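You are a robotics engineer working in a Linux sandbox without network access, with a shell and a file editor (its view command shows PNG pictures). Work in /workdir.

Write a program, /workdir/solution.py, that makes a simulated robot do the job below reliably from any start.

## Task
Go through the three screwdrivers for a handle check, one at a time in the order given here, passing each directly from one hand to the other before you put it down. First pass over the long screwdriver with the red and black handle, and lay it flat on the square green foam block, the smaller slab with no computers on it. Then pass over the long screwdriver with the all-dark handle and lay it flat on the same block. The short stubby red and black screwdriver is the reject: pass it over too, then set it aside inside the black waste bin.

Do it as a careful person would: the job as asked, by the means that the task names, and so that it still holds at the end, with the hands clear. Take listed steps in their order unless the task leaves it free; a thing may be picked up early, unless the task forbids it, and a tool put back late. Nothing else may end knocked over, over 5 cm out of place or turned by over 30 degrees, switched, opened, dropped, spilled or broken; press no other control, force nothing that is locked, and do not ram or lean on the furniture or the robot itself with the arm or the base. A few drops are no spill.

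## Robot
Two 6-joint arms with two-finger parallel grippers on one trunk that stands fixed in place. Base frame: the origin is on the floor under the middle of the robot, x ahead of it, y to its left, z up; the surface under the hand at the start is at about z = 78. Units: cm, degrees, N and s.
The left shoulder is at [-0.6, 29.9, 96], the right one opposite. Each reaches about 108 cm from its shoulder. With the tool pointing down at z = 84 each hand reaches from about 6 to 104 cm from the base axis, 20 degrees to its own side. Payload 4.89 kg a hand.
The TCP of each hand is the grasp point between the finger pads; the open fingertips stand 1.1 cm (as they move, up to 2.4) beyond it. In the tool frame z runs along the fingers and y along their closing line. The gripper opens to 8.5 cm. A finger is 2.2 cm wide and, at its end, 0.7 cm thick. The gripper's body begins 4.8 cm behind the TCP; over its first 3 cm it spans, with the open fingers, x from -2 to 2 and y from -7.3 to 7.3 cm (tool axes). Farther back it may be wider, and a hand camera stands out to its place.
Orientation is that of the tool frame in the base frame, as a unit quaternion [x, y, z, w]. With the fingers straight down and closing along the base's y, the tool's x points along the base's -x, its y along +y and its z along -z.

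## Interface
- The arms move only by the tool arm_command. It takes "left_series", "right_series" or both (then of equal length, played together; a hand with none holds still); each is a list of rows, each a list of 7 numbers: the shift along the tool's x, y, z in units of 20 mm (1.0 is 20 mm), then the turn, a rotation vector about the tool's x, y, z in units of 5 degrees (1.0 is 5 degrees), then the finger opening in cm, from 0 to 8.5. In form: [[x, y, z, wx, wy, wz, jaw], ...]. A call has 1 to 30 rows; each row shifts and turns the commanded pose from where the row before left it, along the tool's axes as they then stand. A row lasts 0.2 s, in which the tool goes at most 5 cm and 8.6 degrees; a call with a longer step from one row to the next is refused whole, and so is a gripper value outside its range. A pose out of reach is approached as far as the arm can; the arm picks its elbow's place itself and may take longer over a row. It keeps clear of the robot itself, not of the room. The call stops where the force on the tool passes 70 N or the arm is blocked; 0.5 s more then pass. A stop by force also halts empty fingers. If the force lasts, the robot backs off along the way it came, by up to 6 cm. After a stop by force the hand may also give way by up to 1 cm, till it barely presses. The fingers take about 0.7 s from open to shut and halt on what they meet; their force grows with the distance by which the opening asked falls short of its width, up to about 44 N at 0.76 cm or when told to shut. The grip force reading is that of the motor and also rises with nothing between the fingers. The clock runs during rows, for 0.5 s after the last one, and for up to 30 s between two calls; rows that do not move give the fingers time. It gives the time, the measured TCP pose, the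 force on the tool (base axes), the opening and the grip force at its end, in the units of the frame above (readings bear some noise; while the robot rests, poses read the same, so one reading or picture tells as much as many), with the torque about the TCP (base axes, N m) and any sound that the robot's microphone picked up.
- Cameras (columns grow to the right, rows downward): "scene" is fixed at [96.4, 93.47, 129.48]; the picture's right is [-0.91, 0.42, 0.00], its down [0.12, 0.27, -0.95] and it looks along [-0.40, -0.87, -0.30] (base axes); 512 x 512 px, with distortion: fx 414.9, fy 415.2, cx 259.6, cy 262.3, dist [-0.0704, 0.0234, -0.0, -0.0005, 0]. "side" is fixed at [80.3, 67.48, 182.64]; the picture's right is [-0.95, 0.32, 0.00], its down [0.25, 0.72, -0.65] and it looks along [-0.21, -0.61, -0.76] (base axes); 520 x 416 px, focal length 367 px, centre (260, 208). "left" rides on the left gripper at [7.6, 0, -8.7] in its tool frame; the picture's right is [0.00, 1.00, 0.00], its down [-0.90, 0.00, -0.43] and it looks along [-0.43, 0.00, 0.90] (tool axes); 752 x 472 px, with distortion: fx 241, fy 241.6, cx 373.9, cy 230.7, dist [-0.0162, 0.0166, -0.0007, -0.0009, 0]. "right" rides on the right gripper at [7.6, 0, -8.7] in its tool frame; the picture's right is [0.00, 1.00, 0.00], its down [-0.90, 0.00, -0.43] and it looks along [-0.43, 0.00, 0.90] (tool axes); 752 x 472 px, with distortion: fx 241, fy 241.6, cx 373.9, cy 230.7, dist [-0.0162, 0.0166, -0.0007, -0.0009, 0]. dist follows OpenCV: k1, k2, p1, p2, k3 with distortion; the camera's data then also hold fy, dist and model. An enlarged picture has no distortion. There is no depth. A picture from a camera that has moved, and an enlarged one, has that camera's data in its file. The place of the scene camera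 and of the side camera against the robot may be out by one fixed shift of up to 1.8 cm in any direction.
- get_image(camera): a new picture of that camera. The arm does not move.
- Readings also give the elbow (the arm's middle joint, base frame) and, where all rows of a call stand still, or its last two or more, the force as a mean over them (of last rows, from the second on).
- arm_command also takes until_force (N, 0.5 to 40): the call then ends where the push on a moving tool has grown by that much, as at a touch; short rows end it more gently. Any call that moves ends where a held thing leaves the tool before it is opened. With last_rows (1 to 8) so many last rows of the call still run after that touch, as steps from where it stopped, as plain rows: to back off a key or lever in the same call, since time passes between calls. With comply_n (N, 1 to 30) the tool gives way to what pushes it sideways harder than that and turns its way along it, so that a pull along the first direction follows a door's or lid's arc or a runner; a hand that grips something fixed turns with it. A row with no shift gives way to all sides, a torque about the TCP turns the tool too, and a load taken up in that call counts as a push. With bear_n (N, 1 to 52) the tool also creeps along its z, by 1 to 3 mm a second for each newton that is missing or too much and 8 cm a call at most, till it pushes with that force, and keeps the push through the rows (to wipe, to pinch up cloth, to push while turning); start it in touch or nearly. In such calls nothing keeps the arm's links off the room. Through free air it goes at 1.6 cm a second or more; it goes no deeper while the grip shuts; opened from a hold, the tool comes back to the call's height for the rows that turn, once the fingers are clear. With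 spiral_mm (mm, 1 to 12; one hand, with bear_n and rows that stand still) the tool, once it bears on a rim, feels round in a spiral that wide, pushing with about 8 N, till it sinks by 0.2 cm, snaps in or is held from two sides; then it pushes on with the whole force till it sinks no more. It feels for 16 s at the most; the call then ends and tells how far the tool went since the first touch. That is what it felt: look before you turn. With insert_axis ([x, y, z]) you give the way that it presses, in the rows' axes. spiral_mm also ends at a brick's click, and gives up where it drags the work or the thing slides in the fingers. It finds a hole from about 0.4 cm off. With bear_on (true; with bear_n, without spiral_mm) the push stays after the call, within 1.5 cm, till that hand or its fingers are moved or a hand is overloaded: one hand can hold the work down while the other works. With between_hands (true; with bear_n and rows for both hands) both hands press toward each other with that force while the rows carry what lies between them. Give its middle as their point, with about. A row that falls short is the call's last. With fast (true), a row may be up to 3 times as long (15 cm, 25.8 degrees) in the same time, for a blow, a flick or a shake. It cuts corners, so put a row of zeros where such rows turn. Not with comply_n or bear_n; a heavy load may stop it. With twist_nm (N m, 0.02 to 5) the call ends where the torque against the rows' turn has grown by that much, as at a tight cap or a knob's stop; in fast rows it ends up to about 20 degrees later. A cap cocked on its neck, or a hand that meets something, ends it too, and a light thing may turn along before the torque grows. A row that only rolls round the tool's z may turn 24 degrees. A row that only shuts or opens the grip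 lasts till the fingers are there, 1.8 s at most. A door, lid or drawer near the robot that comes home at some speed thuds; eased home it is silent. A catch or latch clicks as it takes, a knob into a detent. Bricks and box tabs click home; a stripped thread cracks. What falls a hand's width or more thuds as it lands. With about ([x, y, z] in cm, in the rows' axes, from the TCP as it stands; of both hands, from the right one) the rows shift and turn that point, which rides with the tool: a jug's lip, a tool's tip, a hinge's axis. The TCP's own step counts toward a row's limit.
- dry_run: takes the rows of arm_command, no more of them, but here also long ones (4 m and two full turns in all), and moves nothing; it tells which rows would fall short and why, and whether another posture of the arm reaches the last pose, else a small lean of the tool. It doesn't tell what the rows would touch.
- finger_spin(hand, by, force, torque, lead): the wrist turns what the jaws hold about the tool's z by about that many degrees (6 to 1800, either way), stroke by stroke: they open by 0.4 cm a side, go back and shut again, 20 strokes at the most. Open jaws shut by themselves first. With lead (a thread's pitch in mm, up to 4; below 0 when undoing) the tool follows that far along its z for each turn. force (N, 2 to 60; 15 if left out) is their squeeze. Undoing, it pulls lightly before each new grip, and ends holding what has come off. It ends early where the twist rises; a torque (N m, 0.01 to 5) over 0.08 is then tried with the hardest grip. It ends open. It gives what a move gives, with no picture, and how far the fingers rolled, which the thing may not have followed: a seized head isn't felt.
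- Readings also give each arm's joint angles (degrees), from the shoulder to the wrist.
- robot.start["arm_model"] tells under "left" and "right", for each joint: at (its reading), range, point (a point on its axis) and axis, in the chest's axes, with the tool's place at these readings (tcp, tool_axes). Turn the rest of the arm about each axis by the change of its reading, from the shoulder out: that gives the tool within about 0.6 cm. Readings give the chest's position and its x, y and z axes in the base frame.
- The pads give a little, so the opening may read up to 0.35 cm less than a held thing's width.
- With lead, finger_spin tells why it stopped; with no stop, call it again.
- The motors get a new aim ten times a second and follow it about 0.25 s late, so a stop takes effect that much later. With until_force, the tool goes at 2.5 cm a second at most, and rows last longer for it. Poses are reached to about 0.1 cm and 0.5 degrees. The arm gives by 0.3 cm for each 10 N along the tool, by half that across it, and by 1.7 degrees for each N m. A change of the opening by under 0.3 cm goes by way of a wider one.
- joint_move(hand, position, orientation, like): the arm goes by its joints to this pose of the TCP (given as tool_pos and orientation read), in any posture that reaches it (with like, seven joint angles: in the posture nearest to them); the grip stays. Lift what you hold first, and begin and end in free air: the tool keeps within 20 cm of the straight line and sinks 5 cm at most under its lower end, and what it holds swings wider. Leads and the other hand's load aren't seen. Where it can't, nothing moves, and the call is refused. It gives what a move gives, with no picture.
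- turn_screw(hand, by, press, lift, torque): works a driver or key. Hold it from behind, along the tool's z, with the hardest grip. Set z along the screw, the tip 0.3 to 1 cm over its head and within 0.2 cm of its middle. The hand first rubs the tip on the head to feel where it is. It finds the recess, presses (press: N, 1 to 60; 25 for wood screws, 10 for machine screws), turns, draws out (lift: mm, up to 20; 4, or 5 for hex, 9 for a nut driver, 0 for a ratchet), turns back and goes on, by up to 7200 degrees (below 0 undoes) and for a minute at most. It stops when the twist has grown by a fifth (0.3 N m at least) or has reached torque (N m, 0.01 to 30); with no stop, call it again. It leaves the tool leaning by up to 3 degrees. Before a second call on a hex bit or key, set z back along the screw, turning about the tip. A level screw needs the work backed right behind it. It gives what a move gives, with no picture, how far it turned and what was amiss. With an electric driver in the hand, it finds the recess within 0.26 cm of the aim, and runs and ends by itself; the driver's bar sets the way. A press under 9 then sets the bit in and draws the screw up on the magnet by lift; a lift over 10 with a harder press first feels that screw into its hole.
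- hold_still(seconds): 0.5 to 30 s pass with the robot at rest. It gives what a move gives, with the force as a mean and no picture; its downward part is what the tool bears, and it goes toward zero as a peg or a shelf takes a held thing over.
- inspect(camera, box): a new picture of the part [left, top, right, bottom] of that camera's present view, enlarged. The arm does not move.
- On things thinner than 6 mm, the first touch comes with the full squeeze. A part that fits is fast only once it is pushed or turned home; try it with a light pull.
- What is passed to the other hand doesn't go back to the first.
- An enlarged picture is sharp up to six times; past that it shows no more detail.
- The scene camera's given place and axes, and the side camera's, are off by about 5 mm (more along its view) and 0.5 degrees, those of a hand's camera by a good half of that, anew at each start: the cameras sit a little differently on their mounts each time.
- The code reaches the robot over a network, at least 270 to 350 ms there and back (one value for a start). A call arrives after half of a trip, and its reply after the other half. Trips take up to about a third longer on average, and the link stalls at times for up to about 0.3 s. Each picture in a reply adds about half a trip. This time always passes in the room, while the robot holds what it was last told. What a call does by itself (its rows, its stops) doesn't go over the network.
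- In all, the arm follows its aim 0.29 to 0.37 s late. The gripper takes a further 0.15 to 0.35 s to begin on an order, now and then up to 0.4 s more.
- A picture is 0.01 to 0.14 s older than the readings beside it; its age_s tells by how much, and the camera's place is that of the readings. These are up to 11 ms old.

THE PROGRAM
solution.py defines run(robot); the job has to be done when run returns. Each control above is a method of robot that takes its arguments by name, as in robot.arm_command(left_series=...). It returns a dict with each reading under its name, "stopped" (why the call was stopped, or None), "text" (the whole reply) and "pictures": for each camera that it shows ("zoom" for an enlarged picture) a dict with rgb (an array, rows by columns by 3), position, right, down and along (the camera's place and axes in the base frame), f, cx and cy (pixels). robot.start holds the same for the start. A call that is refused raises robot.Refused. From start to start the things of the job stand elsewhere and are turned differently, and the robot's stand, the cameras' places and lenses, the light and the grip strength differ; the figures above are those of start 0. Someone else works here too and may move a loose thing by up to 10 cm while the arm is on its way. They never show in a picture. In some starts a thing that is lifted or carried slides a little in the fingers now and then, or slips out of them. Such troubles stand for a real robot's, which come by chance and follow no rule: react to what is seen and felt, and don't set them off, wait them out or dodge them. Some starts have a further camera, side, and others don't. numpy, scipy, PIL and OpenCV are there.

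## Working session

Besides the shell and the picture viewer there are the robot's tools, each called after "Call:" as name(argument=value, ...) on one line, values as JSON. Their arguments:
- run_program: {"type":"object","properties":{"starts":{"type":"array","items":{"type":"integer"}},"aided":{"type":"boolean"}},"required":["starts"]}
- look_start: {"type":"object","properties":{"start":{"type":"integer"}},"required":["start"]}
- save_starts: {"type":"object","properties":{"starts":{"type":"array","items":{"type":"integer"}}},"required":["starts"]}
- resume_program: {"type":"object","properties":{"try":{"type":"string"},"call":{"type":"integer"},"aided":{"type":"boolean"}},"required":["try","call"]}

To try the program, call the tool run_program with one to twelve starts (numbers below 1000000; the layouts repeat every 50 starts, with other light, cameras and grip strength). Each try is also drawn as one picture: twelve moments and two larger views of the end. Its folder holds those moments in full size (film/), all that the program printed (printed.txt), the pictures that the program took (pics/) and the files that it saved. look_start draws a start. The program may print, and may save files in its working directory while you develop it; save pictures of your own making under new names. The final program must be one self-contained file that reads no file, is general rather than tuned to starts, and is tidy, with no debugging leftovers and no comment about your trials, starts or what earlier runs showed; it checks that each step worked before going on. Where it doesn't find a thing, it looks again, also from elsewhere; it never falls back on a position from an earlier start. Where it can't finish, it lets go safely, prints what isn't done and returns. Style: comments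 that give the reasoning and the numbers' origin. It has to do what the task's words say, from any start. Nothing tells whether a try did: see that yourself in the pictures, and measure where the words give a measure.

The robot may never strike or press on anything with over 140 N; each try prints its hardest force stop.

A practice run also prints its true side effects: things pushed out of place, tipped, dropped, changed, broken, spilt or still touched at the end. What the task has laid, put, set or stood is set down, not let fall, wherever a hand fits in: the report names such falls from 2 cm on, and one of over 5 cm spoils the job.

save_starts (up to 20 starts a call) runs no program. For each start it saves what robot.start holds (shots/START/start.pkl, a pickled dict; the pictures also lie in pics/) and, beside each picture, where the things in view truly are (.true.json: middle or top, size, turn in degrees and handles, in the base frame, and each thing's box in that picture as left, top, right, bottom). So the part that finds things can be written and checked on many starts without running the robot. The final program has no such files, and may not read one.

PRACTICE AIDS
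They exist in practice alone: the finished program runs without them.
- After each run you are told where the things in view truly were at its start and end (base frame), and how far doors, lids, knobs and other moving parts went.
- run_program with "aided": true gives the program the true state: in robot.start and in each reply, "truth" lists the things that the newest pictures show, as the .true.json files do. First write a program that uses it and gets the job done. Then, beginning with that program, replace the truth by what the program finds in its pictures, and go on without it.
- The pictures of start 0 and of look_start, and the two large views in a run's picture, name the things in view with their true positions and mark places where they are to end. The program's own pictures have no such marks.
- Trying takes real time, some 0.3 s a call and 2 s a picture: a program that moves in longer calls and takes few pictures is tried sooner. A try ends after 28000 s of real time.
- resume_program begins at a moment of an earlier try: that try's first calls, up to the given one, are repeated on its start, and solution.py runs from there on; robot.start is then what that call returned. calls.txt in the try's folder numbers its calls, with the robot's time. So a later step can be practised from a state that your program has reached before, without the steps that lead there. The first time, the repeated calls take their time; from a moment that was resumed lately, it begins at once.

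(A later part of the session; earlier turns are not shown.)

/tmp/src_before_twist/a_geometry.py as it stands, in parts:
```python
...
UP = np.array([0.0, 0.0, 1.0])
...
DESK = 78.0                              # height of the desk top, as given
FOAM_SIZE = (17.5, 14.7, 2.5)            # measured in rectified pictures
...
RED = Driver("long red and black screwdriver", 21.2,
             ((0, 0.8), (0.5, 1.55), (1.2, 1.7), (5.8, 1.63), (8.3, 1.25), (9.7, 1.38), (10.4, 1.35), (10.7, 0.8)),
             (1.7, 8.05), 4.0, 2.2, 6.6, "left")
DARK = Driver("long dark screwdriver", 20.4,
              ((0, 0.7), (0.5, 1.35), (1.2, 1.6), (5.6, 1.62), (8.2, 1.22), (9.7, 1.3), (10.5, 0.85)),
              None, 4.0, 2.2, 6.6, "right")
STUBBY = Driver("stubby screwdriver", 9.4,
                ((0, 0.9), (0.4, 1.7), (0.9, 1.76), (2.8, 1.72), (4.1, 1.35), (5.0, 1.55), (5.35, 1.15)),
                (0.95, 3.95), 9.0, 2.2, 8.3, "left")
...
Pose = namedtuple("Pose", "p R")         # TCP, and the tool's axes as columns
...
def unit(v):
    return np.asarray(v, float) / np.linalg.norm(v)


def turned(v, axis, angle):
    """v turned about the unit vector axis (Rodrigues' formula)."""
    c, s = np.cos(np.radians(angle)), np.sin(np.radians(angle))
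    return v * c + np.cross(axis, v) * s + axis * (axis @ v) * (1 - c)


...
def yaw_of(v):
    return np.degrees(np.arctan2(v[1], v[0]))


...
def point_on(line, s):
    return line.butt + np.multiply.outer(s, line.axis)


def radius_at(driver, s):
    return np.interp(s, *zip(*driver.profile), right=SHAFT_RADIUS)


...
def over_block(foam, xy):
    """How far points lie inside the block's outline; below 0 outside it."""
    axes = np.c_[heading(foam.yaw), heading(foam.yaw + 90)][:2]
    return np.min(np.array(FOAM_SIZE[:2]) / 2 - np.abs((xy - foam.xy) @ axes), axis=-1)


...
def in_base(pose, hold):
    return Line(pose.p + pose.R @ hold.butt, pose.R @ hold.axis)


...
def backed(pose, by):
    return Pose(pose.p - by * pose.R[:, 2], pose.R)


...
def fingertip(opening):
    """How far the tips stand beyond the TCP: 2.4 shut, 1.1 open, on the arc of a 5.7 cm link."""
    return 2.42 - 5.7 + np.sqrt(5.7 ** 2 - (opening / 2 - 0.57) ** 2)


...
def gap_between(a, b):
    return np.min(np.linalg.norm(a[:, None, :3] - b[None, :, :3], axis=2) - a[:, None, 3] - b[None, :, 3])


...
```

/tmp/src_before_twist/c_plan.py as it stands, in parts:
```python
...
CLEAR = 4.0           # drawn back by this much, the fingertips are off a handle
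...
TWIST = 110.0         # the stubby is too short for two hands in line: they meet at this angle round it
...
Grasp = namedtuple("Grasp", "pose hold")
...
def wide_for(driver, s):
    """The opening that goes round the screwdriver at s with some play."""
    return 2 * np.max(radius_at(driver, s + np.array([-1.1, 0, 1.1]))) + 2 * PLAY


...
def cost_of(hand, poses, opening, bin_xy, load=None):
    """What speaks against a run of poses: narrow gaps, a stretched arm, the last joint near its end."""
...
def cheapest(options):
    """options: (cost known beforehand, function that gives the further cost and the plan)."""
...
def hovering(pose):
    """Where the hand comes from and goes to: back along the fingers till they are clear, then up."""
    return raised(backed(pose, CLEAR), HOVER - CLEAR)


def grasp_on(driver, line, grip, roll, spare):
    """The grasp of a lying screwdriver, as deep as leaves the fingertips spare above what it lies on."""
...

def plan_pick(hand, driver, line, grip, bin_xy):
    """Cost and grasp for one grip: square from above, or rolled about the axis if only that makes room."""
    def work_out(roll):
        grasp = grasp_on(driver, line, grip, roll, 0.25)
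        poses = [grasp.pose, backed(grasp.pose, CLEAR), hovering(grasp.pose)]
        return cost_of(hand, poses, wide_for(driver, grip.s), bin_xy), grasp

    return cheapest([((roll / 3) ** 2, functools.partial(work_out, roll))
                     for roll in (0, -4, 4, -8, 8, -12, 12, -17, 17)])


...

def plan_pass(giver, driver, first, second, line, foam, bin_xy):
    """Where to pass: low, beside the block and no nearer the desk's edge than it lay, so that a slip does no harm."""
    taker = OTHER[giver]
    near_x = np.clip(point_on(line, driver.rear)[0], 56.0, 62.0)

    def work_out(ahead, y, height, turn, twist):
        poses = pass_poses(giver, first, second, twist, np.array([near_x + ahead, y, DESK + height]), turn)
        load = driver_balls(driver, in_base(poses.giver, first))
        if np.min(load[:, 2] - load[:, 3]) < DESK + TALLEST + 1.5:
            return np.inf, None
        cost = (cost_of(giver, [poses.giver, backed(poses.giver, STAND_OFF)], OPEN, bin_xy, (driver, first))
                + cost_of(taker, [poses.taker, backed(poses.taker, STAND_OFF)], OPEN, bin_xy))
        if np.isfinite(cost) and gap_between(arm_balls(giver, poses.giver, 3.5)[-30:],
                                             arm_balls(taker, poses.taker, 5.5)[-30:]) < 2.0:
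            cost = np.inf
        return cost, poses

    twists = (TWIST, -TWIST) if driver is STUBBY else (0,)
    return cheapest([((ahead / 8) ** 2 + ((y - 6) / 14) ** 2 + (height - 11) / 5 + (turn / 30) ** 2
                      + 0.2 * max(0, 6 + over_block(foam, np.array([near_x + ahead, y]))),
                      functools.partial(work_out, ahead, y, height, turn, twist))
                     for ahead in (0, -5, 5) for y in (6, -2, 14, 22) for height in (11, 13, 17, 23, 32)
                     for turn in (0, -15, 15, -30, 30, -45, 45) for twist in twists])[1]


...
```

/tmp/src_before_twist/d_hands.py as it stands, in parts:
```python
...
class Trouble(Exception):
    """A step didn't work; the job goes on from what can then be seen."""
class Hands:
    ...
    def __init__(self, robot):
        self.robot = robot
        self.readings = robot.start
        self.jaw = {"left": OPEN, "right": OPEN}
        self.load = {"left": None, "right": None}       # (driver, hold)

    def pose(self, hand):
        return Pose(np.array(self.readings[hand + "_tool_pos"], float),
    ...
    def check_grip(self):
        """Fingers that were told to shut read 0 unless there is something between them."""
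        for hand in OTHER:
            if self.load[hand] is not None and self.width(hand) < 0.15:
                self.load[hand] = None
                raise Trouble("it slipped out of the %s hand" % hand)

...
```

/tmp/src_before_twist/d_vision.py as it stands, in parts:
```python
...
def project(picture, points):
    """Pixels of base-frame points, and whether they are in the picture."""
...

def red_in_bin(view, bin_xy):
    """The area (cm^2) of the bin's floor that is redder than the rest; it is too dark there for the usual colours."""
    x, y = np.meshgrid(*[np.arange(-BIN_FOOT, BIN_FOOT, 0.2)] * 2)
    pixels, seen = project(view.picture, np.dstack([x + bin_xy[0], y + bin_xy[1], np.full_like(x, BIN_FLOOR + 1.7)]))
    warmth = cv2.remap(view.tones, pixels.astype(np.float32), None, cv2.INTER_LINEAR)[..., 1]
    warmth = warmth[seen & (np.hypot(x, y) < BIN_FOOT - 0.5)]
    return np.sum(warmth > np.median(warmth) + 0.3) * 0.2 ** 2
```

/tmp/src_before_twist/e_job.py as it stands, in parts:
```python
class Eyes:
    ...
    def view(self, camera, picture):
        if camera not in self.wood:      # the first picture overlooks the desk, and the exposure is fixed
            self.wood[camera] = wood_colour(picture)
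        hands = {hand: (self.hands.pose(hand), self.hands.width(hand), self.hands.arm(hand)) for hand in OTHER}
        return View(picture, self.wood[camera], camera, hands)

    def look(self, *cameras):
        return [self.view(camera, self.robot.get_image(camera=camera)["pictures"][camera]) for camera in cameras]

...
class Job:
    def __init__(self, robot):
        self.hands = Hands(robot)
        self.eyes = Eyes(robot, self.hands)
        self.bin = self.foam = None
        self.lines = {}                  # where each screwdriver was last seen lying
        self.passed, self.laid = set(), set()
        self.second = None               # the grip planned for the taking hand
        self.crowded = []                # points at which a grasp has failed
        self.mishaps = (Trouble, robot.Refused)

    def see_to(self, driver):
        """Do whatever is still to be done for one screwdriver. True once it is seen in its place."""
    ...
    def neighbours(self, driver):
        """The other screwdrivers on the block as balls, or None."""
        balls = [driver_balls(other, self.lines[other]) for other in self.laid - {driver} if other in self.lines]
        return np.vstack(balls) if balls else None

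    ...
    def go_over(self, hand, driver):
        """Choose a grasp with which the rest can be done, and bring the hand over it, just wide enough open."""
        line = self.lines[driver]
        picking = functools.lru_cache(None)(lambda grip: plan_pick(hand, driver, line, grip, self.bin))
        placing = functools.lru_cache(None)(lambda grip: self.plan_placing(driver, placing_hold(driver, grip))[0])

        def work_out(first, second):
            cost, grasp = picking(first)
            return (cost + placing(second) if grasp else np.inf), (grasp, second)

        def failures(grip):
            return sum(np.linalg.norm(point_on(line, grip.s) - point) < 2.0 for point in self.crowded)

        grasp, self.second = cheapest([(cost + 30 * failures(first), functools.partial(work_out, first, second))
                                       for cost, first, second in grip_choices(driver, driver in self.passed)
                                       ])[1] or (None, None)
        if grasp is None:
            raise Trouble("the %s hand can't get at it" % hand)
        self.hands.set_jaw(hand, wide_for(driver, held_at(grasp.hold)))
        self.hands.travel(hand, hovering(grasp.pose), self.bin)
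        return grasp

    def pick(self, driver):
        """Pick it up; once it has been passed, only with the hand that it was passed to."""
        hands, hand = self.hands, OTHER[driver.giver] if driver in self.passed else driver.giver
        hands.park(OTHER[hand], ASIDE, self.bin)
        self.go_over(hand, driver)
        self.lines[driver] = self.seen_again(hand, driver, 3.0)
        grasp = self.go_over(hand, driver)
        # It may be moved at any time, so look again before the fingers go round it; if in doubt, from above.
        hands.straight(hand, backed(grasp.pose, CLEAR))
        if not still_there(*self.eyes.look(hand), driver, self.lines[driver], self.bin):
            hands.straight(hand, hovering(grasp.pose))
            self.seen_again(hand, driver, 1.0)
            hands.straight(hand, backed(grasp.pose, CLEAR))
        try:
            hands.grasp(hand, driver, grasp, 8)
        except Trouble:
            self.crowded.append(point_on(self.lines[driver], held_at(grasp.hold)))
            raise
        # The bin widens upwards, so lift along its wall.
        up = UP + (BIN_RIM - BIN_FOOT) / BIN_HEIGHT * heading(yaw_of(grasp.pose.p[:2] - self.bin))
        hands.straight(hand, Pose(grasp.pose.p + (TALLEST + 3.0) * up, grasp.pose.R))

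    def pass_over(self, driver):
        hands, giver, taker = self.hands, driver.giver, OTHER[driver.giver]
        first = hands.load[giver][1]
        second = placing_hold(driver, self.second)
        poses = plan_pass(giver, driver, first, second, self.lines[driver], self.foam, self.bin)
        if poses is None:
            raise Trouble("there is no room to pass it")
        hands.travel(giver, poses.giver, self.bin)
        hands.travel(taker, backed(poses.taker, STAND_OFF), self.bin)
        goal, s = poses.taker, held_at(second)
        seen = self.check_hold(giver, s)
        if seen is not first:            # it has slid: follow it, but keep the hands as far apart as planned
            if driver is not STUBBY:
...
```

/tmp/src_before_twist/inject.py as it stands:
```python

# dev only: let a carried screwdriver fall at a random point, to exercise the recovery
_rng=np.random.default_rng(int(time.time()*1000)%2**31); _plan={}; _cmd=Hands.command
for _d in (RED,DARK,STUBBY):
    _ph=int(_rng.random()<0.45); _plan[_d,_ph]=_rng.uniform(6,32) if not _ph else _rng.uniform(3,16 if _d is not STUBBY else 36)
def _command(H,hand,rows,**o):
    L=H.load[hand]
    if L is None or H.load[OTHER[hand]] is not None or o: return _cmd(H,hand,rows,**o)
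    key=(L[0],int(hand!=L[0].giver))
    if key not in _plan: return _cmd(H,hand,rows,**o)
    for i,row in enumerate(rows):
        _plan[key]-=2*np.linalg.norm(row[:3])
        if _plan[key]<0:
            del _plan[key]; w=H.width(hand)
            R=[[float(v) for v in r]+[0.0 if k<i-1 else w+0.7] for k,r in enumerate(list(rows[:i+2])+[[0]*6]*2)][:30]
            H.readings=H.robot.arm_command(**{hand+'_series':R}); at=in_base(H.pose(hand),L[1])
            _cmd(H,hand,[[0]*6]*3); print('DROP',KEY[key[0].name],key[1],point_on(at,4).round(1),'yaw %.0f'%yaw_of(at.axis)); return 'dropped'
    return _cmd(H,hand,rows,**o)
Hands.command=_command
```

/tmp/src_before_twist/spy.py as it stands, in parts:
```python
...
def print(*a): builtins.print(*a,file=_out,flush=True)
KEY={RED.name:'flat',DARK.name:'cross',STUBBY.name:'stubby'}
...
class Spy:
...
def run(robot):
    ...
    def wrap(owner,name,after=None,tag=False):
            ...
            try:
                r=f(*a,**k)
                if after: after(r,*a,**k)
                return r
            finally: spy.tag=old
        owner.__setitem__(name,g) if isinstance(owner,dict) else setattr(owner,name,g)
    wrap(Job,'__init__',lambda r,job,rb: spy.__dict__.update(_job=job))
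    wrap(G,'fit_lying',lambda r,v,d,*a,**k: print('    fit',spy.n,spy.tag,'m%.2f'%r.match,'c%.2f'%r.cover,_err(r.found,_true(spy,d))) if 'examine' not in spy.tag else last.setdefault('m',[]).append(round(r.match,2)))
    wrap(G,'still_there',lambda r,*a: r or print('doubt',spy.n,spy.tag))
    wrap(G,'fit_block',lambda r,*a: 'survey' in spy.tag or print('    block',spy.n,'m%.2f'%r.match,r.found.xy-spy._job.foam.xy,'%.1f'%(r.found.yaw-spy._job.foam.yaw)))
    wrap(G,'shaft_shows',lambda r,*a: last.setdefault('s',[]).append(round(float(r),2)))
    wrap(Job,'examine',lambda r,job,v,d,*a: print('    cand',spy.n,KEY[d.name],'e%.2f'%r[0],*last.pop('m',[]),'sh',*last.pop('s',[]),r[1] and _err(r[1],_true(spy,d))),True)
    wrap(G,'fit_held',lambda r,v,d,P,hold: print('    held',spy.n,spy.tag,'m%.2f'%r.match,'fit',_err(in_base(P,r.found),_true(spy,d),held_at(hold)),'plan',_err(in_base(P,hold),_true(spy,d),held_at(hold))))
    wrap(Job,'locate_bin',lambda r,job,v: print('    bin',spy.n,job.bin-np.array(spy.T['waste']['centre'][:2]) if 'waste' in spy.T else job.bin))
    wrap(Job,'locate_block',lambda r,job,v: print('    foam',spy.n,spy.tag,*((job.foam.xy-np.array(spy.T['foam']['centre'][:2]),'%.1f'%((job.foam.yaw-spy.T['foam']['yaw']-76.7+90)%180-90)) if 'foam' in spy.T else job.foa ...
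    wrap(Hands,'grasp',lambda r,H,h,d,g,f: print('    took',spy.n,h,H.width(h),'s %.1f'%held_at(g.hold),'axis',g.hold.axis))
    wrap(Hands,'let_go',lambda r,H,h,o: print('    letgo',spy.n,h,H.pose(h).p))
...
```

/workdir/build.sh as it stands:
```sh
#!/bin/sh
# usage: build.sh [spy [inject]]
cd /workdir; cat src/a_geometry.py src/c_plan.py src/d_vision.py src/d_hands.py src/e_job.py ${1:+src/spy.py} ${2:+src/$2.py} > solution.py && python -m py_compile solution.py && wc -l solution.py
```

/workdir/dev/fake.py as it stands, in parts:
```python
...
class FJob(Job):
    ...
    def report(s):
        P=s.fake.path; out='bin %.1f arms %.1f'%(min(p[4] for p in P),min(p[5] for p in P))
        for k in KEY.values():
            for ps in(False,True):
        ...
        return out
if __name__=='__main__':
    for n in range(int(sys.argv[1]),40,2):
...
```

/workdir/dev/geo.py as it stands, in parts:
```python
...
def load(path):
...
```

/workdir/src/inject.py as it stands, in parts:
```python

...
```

```bash
cd /workdir && (python dev/fake.py 0 > /tmp/f0_old.txt & python dev/fake.py 1 > /tmp/f1_old.txt; wait) ; python - <<'EOF'
import re
def sub(path, old, new):
    s=open(path).read(); assert s.count(old)==1,(path,old,s.count(old)); open(path,'w').write(s.replace(old,new))
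P='src/c_plan.py'; V='src/d_vision.py'; J='src/e_job.py'; H='src/d_hands.py'
sub(P,'''def plan_pick(hand, driver, line, grip, bin_xy):
    """Cost and grasp for one grip: square from above, or rolled about the axis if only that makes room."""
    def work_out(roll):
        grasp = grasp_on(driver, line, grip, roll, 0.25)
        poses = [grasp.pose, backed(grasp.pose, CLEAR), hovering(grasp.pose)]
        return cost_of(hand, poses, wide_for(driver, grip.s), bin_xy), grasp

    return cheapest([((roll / 3) ** 2, functools.partial(work_out, roll))
                     for roll in (0, -4, 4, -8, 8, -12, 12, -17, 17)])
''','''def finger_room(pose, opening, foam, neighbour):
    """How far the outsides of the fingertips stay off the block's side, and off a screwdriver on the block."""
    corners = itertools.product((-1.1, 1.1), (opening / 2 + 0.7) * np.array([-1, 1]), fingertip(opening) - np.arange(2))
    points = pose.p + np.array(list(corners)) @ pose.R.T
    room = np.min(np.maximum(-over_block(foam, points[:, :2]), points[:, 2] - (DESK + FOAM_SIZE[2] - 1.0)))
    if neighbour is not None:
        room = min(room, gap_between(np.c_[points, np.zeros(len(points))], neighbour))
    return room


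def plan_pick(hand, driver, line, grip, foam, bin_xy, neighbour):
    """Cost and grasp for one grip: square from above, or rolled or off centre if only that makes room."""
    opening = wide_for(driver, grip.s)

    def work_out(roll, aside):
        (p, R), hold = grasp_on(driver, line, grip, roll, 0.25)
        pose = Pose(p + aside * R[:, 1], R)
        cost = cost_of(hand, [pose, backed(pose, CLEAR), hovering(pose)], opening, bin_xy)
        return cost + 15 * max(0, 1 - finger_room(pose, opening, foam, neighbour)) ** 2, Grasp(pose, hold)

    return cheapest([((roll / 3) ** 2 + 16 * abs(aside), functools.partial(work_out, roll, aside))
                     for roll in (0, -4, 4, -8, 8, -12, 12, -17, 17) for aside in (0, -0.55, 0.55)])
''')
sub(P,'''def plan_pass(giver, driver, first, second, line, foam, bin_xy):
    """Where to pass: low, beside the block and no nearer the desk's edge than it lay, so that a slip does no harm."""
''','''def twist_choices(driver, hole):
    """(cost, twist) for the pass; hole is how far round from the top the hang hole lay, if that matters.

    A screwdriver that has fallen may have rolled onto its back, and the hole,
    which goes right through, looks the same from there. Taken over across the
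    hole, it is laid on its side in either case, and so never upside down.
    """
    if driver is STUBBY:
        return [(0, TWIST), (0, -TWIST)]
    if hole is None:
        return [(0, 0)]
    return [(abs(twist) / 30, twist) for twist in (hole - 90, hole + 90) if abs(twist) < 125] + [(40, 0)]


def plan_pass(giver, driver, first, second, twists, line, foam, bin_xy):
    """Where to pass: low, beside the block and no nearer the desk's edge than it lay, so that a slip does no harm."""
''')
sub(P,'''    twists = (TWIST, -TWIST) if driver is STUBBY else (0,)
    return cheapest([((ahead / 8) ** 2 + ((y - 6) / 14) ** 2 + (height - 11) / 5 + (turn / 30) ** 2''','''    return cheapest([(cost + (ahead / 8) ** 2 + ((y - 6) / 14) ** 2 + (height - 11) / 5 + (turn / 30) ** 2''')
sub(P,"for twist in twists])[1]","for cost, twist in twists])[1]")
sub(V,'''def red_in_bin(''','''def hole_angle(view, driver, line):
    """How far round from the top the hang hole in a long handle lies; None if it is at the side, out of sight."""
    s, angles = np.arange(0.4, 2.4, 0.05), np.arange(-84, 85, 2.0)
    top = unit(np.cross(np.cross(line.axis, UP), line.axis))
    outwards = np.array([turned(top, line.axis, angle) for angle in angles])
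    skin = point_on(line, s)[:, None] + np.multiply.outer(radius_at(driver, s), outwards)
    light = cv2.remap(view.tones, project(view.picture, skin)[0].astype(np.float32), None, cv2.INTER_LINEAR)[..., 0]
    light = cv2.GaussianBlur(light, (0, 0), 2)
    # The hole is 7 mm wide, and darker than the skin 5 mm to either side and towards the butt.
    darker = np.min([light[10:, :-18], light[10:, 18:], light[:-10, 9:-9]], axis=0) - light[10:, 9:-9]
    if np.max(darker) < 0.35:            # plain skin gives up to 0.3
        return None
    return angles[9 + np.argmax(np.max(darker, axis=0))]


def red_in_bin(''')
sub(H,'''        self.load = {"left": None, "right": None}       # (driver, hold)
''','''        self.load = {"left": None, "right": None}       # (driver, hold)
        self.dropped = set()
''')
sub(H,'''                self.load[hand] = None
                raise Trouble("it slipped''','''                self.dropped.add(self.load[hand][0])
                self.load[hand] = None
                raise Trouble("it slipped''')
sub(J,'''        self.second = None               # the grip planned for the taking hand
''','''        self.second = self.twists = None     # how the taking hand is to grip
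''')
sub(J,'''        picking = functools.lru_cache(None)(lambda grip: plan_pick(hand, driver, line, grip, self.bin))
''','''        picking = functools.lru_cache(None)(
            lambda grip: plan_pick(hand, driver, line, grip, self.foam, self.bin, self.neighbours(driver)))
''')
sub(J,'''        grasp = self.go_over(hand, driver)
''','''        grasp = self.go_over(hand, driver)
        hole = hole_angle(*self.eyes.look(hand), driver, self.lines[driver]) if driver in hands.dropped else None
        self.twists = twist_choices(driver, hole)
''')
sub(J,"plan_pass(giver, driver, first, second, self.lines","plan_pass(giver, driver, first, second, self.twists, self.lines")
EOF
./build.sh && (python dev/fake.py 0 > /tmp/f0.txt & python dev/fake.py 1 > /tmp/f1.txt; wait); for i in 0 1; do diff <(sed 's/ [0-9]*s / /' /tmp/f${i}_old.txt) <(sed 's/ [0-9]*s / /' /tmp/f$i.txt); done; head -5 /tmp/f0.txt
```

```text
1538 solution.py
Still running in the background as job /tmp/bash_jobs.1000/dd80759dea3c (pid 5764).
```

```bash
cd /workdir; wc -l /tmp/f0_old.txt /tmp/f0.txt /tmp/f1.txt; head -4 /tmp/f0_old.txt; head -4 /tmp/f0.txt; ps aux | grep fake | head; nproc
```

```text
   20 /tmp/f0_old.txt
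   19 /tmp/f0.txt
   19 /tmp/f1.txt
   58 total
0 True bin 2.0 arms 2.6 f0 z11 x55 f1 z11 x56 c0 z11 x57 c1 z11 x57 s0 z15 x54 s1 z36 x54 fall -0.6 22s (np.float64(2.1), -32, -1) (np.float64(6.7), 24, 1) (np.float64(6.8), 24, 1) (np.float64(2.2), -32, -1) (np.float64(2.2), -9, -1) (np.float64(8.2), 55, -1)
2 True bin 2.0 arms 2.6 f0 z11 x61 f1 z11 x63 c0 z11 x55 c1 z11 x57 s0 z15 x50 s1 z35 x54 fall -0.6 26s (np.float64(2.1), -40, 1) (np.float64(6.7), 32, 1) (np.float64(2.1), -32, -1) (np.float64(6.7), 24, 1) (np.float64(2.2), -9, 1) (np.float64(8.2), 55, -1)
4 True bin 2.0 arms 2.6 f0 z11 x61 f1 z11 x62 c0 z11 x47 c1 z11 x57 s0 z15 x41 s1 z36 x54 fall -0.6 18s (np.float64(2.1), -32, -1) (np.float64(6.7), 24, 1) (np.float64(2.1), -32, -1) (np.float64(6.7), 24, 1) (np.float64(2.2), -9, -1) (np.float64(8.2), 55, -1)
6 True bin 2.0 arms 2.6 f0 z11 x57 f1 z11 x57 c0 z11 x57 c1 z11 x57 s0 z15 x55 s1 z35 x55 fall -0.6 23s (np.float64(2.1), -32, -1) (np.float64(6.7), 24, 1) (np.float64(6.8), 24, 1) (np.float64(2.2), -32, -1) (np.float64(2.2), -9, -1) (np.float64(8.2), 55, -1)
0 True bin 2.0 arms 2.6 f0 z11 x55 f1 z11 x56 c0 z11 x57 c1 z11 x57 s0 z15 x54 s1 z36 x54 fall -0.6 26s (np.float64(2.1), -32, -1) (np.float64(6.7), 24, 1) (np.float64(6.8), 24, 1) (np.float64(2.2), -32, -1) (np.float64(2.2), -9, -1) (np.float64(8.2), 55, -1)
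2 True bin 2.0 arms 2.6 f0 z11 x61 f1 z11 x63 c0 z11 x55 c1 z11 x57 s0 z15 x50 s1 z35 x54 fall -0.6 33s (np.float64(2.1), -40, 1) (np.float64(6.7), 32, 1) (np.float64(2.1), -32, -1) (np.float64(6.7), 24, 1) (np.float64(2.2), -9, 1) (np.float64(8.2), 55, -1)
4 True bin 2.0 arms 2.6 f0 z11 x61 f1 z11 x62 c0 z11 x47 c1 z11 x57 s0 z15 x41 s1 z36 x54 fall -0.6 24s (np.float64(2.1), -32, -1) (np.float64(6.7), 24, 1) (np.float64(2.1), -32, -1) (np.float64(6.7), 24, 1) (np.float64(2.2), -9, -1) (np.float64(8.2), 55, -1)
6 True bin 2.0 arms 2.6 f0 z11 x57 f1 z11 x57 c0 z11 x57 c1 z11 x57 s0 z15 x55 s1 z35 x55 fall -0.6 34s (np.float64(2.1), -32, -1) (np.float64(6.7), 24, 1) (np.float64(6.8), 24, 1) (np.float64(2.2), -32, -1) (np.float64(2.2), -9, -1) (np.float64(8.2), 55, -1)
agent     5927  0.0  0.0   4320  2636 ?        S    21:29   0:00 grep fake
2
```

```bash
cd /workdir; sleep 45; for i in 0 1; do diff <(sed 's/ [0-9]*s / /' /tmp/f${i}_old.txt) <(sed 's/ [0-9]*s / /' /tmp/f$i.txt); done
cat > dev/fake3.py <<'EOF'
"""Dry run of the twisted pass."""
import sys
src=open('/workdir/dev/fake.py').read(); exec(src[:src.index("if __name__")])
rng=np.random.default_rng(int(sys.argv[1])); _pp=pass_poses; _plan=plan_pass
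def plan_pass(giver,d,first,second,tw,*a):
    P=_plan(giver,d,first,second,tw,*a)
    if P is None: OUT.append('NONE'); return P
    ax=in_base(P.giver,first).axis; t=np.degrees(np.arctan2(np.cross(P.giver.R[:,1],P.taker.R[:,1])@ax,P.giver.R[:,1]@P.taker.R[:,1]))
    OUT.append('hole %d tw %.0f at %s yaw %.0f rise %.0f'%(HOLE[0],(t+90)%180-90,P.taker.p.round(),yaw_of(ax),np.degrees(np.arcsin(ax[2])))); return P
HOLE=[0]
def hole_angle(*a): HOLE[0]=rng.choice([-8,10,-8,-24,24,-44,50]); return HOLE[0]
for n in range(int(sys.argv[1]),int(sys.argv[2]),2):
    OUT=[]; t=time.time(); j=FJob(n); j.hands.dropped={RED,DARK}; ok=all(j.see_to(d) for d in (RED,DARK)); print(n,ok,j.report(),'%.0fs'%(time.time()-t),*OUT,sep=' | ',flush=True)
EOF
(timeout 500 python dev/fake3.py 0 40 > /tmp/g0.txt & timeout 500 python dev/fake3.py 1 40 > /tmp/g1.txt; wait); cat /tmp/g0.txt /tmp/g1.txt | cut -c1-220
```

```text
0 | True | bin 6.2 arms 4.7 f0 z11 x54 f1 z11 x55 c0 z11 x58 c1 z11 x58 | 4s | hole -44 tw 46 at [56.  5. 90.] yaw -54 rise -4 | hole 24 tw -66 at [57.  7. 90.] yaw -44 rise -5
2 | True | bin 7.4 arms 7.8 f0 z11 x55 f1 z11 x56 c0 z11 x54 c1 z11 x54 | 4s | hole -24 tw 66 at [57.  5. 90.] yaw -53 rise -5 | hole 10 tw -80 at [56.  7. 90.] yaw 40 rise -5
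4 | True | bin 3.5 arms 7.8 f0 z11 x60 f1 z11 x61 c0 z11 x47 c1 z11 x59 | 3s | hole -8 tw 82 at [62.  5. 90.] yaw -54 rise -5 | hole -8 tw 82 at [56.  7. 90.] yaw 141 rise -5
6 | True | bin 6.6 arms 7.8 f0 z11 x55 f1 z11 x55 c0 z11 x56 c1 z11 x56 | 4s | hole -8 tw 82 at [57.  5. 90.] yaw -39 rise -5 | hole -8 tw 82 at [57.  7. 90.] yaw -126 rise -5
8 | True | bin 4.3 arms 5.5 f0 z11 x64 f1 z11 x64 c0 z11 x55 c1 z11 x58 | 3s | hole 10 tw -80 at [62.  5. 90.] yaw -125 rise -5 | hole -44 tw 46 at [56.  7. 90.] yaw 126 rise 4
10 | True | bin 8.4 arms 5.5 f0 z11 x63 f1 z11 x65 c0 z11 x62 c1 z11 x64 | 5s | hole 24 tw -66 at [62.  5. 90.] yaw -136 rise -5 | hole 50 tw -40 at [62.  7. 90.] yaw -57 rise -4
12 | True | bin 4.9 arms 6.6 f0 z11 x54 f1 z11 x55 c0 z11 x60 c1 z11 x61 | 3s | hole -24 tw 66 at [56.  5. 90.] yaw -44 rise 5 | hole 24 tw -66 at [62.  7. 90.] yaw 44 rise -5
14 | True | bin 5.3 arms 5.3 f0 z11 x63 f1 z11 x64 c0 z11 x61 c1 z11 x64 | 4s | hole 50 tw -40 at [62.  5. 90.] yaw -123 rise -4 | hole -44 tw 46 at [62.  7. 90.] yaw 126 rise -4
16 | True | bin 5.3 arms 6.6 f0 z11 x51 f1 z11 x59 c0 z11 x47 c1 z11 x59 | 4s | hole 24 tw -66 at [56.  5. 90.] yaw -136 rise 5 | hole -24 tw 66 at [56.  7. 90.] yaw 136 rise 5
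18 | True | bin 6.3 arms 5.4 f0 z11 x52 f1 z11 x55 c0 z11 x50 c1 z11 x55 | 3s | hole -24 tw 66 at [56.  5. 90.] yaw -44 rise -5 | hole 50 tw -40 at [56.  7. 90.] yaw 57 rise -4
20 | True | bin 8.7 arms 5.5 f0 z11 x57 f1 z11 x60 c0 z11 x58 c1 z11 x61 | 4s | hole 10 tw -80 at [58.  5. 90.] yaw -125 rise -5 | hole -44 tw 46 at [58.  7. 90.] yaw 126 rise -4
22 | True | bin 3.8 arms 6.6 f0 z11 x59 f1 z11 x60 c0 z11 x55 c1 z11 x55 | 4s | hole 24 tw -66 at [57. -3. 90.] yaw -136 rise 5 | hole -8 tw 82 at [56. -1. 90.] yaw -141 rise -5
24 | True | bin 3.6 arms 5.5 f0 z12 x52 f1 z12 x55 c0 z11 x63 c1 z11 x64 | 5s | hole -8 tw 82 at [56.  5. 92.] yaw -41 rise 16 | hole 50 tw -40 at [62.  7. 90.] yaw -57 rise -4
26 | True | bin 6.8 arms 6.6 f0 z11 x59 f1 z11 x59 c0 z11 x61 c1 z11 x62 | 4s | hole -24 tw 66 at [61.  5. 90.] yaw -44 rise -5 | hole -8 tw 82 at [62.  7. 90.] yaw -126 rise -5
28 | True | bin 2.8 arms 5.4 f0 z11 x59 f1 z11 x60 c0 z11 x55 c1 z11 x59 | 3s | hole -44 tw 46 at [60.  5. 90.] yaw -69 rise -4 | hole -44 tw 46 at [56.  7. 90.] yaw 126 rise 4
30 | True | bin 3.5 arms 5.4 f0 z11 x54 f1 z11 x55 c0 z11 x46 c1 z11 x54 | 2s | hole -44 tw 46 at [56.  5. 90.] yaw -54 rise -4 | hole 10 tw -80 at [56.  7. 90.] yaw 40 rise -5
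32 | True | bin 4.1 arms 5.5 f0 z11 x54 f1 z11 x54 c0 z11 x57 c1 z11 x57 | 3s | hole -8 tw 82 at [56. -3. 90.] yaw -39 rise -5 | hole 50 tw -40 at [56. -1. 90.] yaw -72 rise -4
34 | True | bin 3.1 arms 6.7 f0 z11 x51 f1 z11 x52 c0 z23 x52 c1 z11 x58 | 3s | hole -8 tw 82 at [53.  5. 90.] yaw -39 rise -5 | hole -24 tw 66 at [56. 15. 90.] yaw 121 rise -5
36 | True | bin 5.0 arms 7.8 f0 z11 x55 f1 z11 x55 c0 z11 x54 c1 z11 x59 | 3s | hole -8 tw 82 at [57.  5. 90.] yaw -39 rise -5 | hole -8 tw 82 at [56.  7. 90.] yaw 141 rise -5
38 | True | bin 5.0 arms 6.6 f0 z11 x60 f1 z11 x60 c0 z11 x56 c1 z11 x59 | 3s | hole -24 tw 66 at [62.  5. 90.] yaw -44 rise -5 | hole -8 tw 82 at [56.  7. 90.] yaw 141 rise -5
1 | True | bin 3.1 arms 6.6 f0 z11 x60 f1 z11 x61 c0 z14 x56 c1 z14 x64 | 4s | hole -24 tw 66 at [62.  5. 90.] yaw -44 rise -5 | hole -24 tw 66 at [62.  7. 92.] yaw 125 rise -14
3 | True | bin 8.8 arms 5.4 f0 z11 x53 f1 z11 x55 c0 z11 x48 c1 z11 x55 | 2s | hole -44 tw 46 at [56.  5. 90.] yaw -54 rise -4 | hole 50 tw -40 at [56.  7. 90.] yaw 57 rise -4
5 | True | bin 3.1 arms 7.9 f0 z14 x58 f1 z14 x59 c0 z23 x52 c1 z11 x55 | 5s | hole -8 tw 82 at [59.  5. 92.] yaw -65 rise -16 | hole 10 tw -80 at [56.  7. 90.] yaw 40 rise -5
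7 | True | bin 8.9 arms 5.3 f0 z11 x56 f1 z11 x56 c0 z11 x47 c1 z11 x55 | 3s | hole -44 tw 46 at [57.  5. 90.] yaw -62 rise -4 | hole 50 tw -40 at [56.  7. 90.] yaw 57 rise 4
9 | True | bin 3.0 arms 7.3 f0 z11 x58 f1 z11 x59 c0 z12 x59 c1 z12 x60 | 4s | hole 10 tw -80 at [57.  5. 90.] yaw -125 rise -5 | hole -8 tw 82 at [57.  7. 92.] yaw 139 rise 16
11 | True | bin 10.4 arms 5.4 f0 z11 x38 f1 z11 x55 c0 z11 x55 c1 z11 x59 | 4s | hole 50 tw -40 at [56.  5. 90.] yaw 123 rise -4 | hole -8 tw 82 at [56.  7. 90.] yaw 141 rise -5
13 | True | bin 7.8 arms 5.5 f0 z11 x48 f1 z11 x58 c0 z11 x48 c1 z11 x58 | 3s | hole 10 tw -80 at [56.  5. 90.] yaw -125 rise 5 | hole -44 tw 46 at [56.  7. 90.] yaw 126 rise -4
15 | True | bin 4.1 arms 7.3 f0 z11 x55 f1 z11 x58 c0 z17 x50 c1 z16 x56 | 4s | hole 10 tw -80 at [56. -3. 90.] yaw -140 rise -5 | hole -8 tw 82 at [56.  7. 96.] yaw -124 rise -16
17 | True | bin 9.3 arms 6.7 f0 z11 x59 f1 z11 x59 c0 z11 x56 c1 z11 x56 | 4s | hole 24 tw -66 at [57. 13. 90.] yaw -127 rise -5 | hole -24 tw 66 at [57.  7. 90.] yaw -136 rise -5
19 | True | bin 3.4 arms 4.9 f0 z11 x60 f1 z11 x61 c0 z11 x60 c1 z11 x61 | 4s | hole -8 tw 82 at [62.  5. 90.] yaw -54 rise 5 | hole -8 tw 82 at [62. -1. 90.] yaw -141 rise -5
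21 | True | bin 5.2 arms 5.5 f0 z11 x58 f1 z11 x59 c0 z11 x52 c1 z11 x58 | 3s | hole 50 tw -40 at [57.  5. 90.] yaw -115 rise -4 | hole -44 tw 46 at [56.  7. 90.] yaw 126 rise -4
23 | True | bin 2.7 arms 4.8 f0 z11 x45 f1 z11 x55 c0 z11 x50 c1 z11 x50 | 5s | hole -44 tw 46 at [56. 13. 90.] yaw -55 rise 13 | hole -24 tw 66 at [51.  7. 90.] yaw -136 rise -5
25 | True | bin 4.2 arms 5.4 f0 z11 x52 f1 z11 x55 c0 z11 x59 c1 z11 x63 | 4s | hole -44 tw 46 at [56.  5. 90.] yaw -54 rise 4 | hole -8 tw 82 at [60.  7. 90.] yaw 141 rise -5
27 | True | bin 8.4 arms 5.5 f0 z11 x60 f1 z11 x60 c0 z11 x52 c1 z11 x58 | 3s | hole -24 tw 66 at [62.  5. 90.] yaw -44 rise -5 | hole -44 tw 46 at [56.  7. 90.] yaw 126 rise -4
29 | True | bin 4.5 arms 7.9 f0 z11 x60 f1 z11 x61 c0 z11 x58 c1 z11 x62 | 5s | hole -8 tw 82 at [62.  5. 90.] yaw -48 rise -5 | hole -8 tw 82 at [60.  7. 90.] yaw 141 rise -5
31 | True | bin 3.9 arms 6.7 f0 z11 x51 f1 z11 x55 c0 z11 x53 c1 z11 x64 | 4s | hole -8 tw 82 at [56.  5. 90.] yaw -39 rise -5 | hole -24 tw 66 at [61.  7. 90.] yaw 136 rise 5
33 | True | bin 2.8 arms 5.3 f0 z11 x63 f1 z11 x64 c0 z11 x53 c1 z11 x59 | 5s | hole 50 tw -40 at [62.  5. 90.] yaw -138 rise -4 | hole -8 tw 82 at [59.  7. 90.] yaw -141 rise -0
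35 | True | bin 7.5 arms 7.8 f0 z11 x60 f1 z11 x60 c0 z11 x61 c1 z11 x61 | 3s | hole -8 tw 82 at [62.  5. 90.] yaw -39 rise -5 | hole -8 tw 82 at [62.  7. 90.] yaw -126 rise -5
37 | True | bin 3.9 arms 5.3 f0 z11 x63 f1 z11 x64 c0 z11 x51 c1 z11 x56 | 3s | hole 50 tw -40 at [62. -3. 90.] yaw -123 rise -4 | hole 10 tw -80 at [58. -1. 90.] yaw 40 rise -5
39 | True | bin 5.8 arms 7.8 f0 z11 x60 f1 z11 x61 c0 z11 x56 c1 z11 x58 | 4s | hole -24 tw 66 at [62.  5. 90.] yaw -53 rise -5 | hole 10 tw -80 at [59.  7. 90.] yaw 40 rise -5
```

```bash
cd /workdir; python - <<'EOF'
s=open('src/inject.py').read()
s=s.replace("for _d in (RED,DARK,STUBBY):\n    _ph=int(_rng.random()<0.45);","for _d in (RED,DARK):\n    _ph=int(_rng.random()<0.15);")
open('src/inject.py','w').write(s)
s=open('src/spy.py').read()
s=s.replace("    wrap(G,'still_there'","    wrap(G,'hole_angle',lambda r,v,d,l: print('hole',r,'tilt',spy.T[KEY[d.name]]['tilt']))\n    wrap(G,'still_there'")
open('src/spy.py','w').write(s)
EOF
./build.sh spy inject
```

```text
1629 solution.py
```

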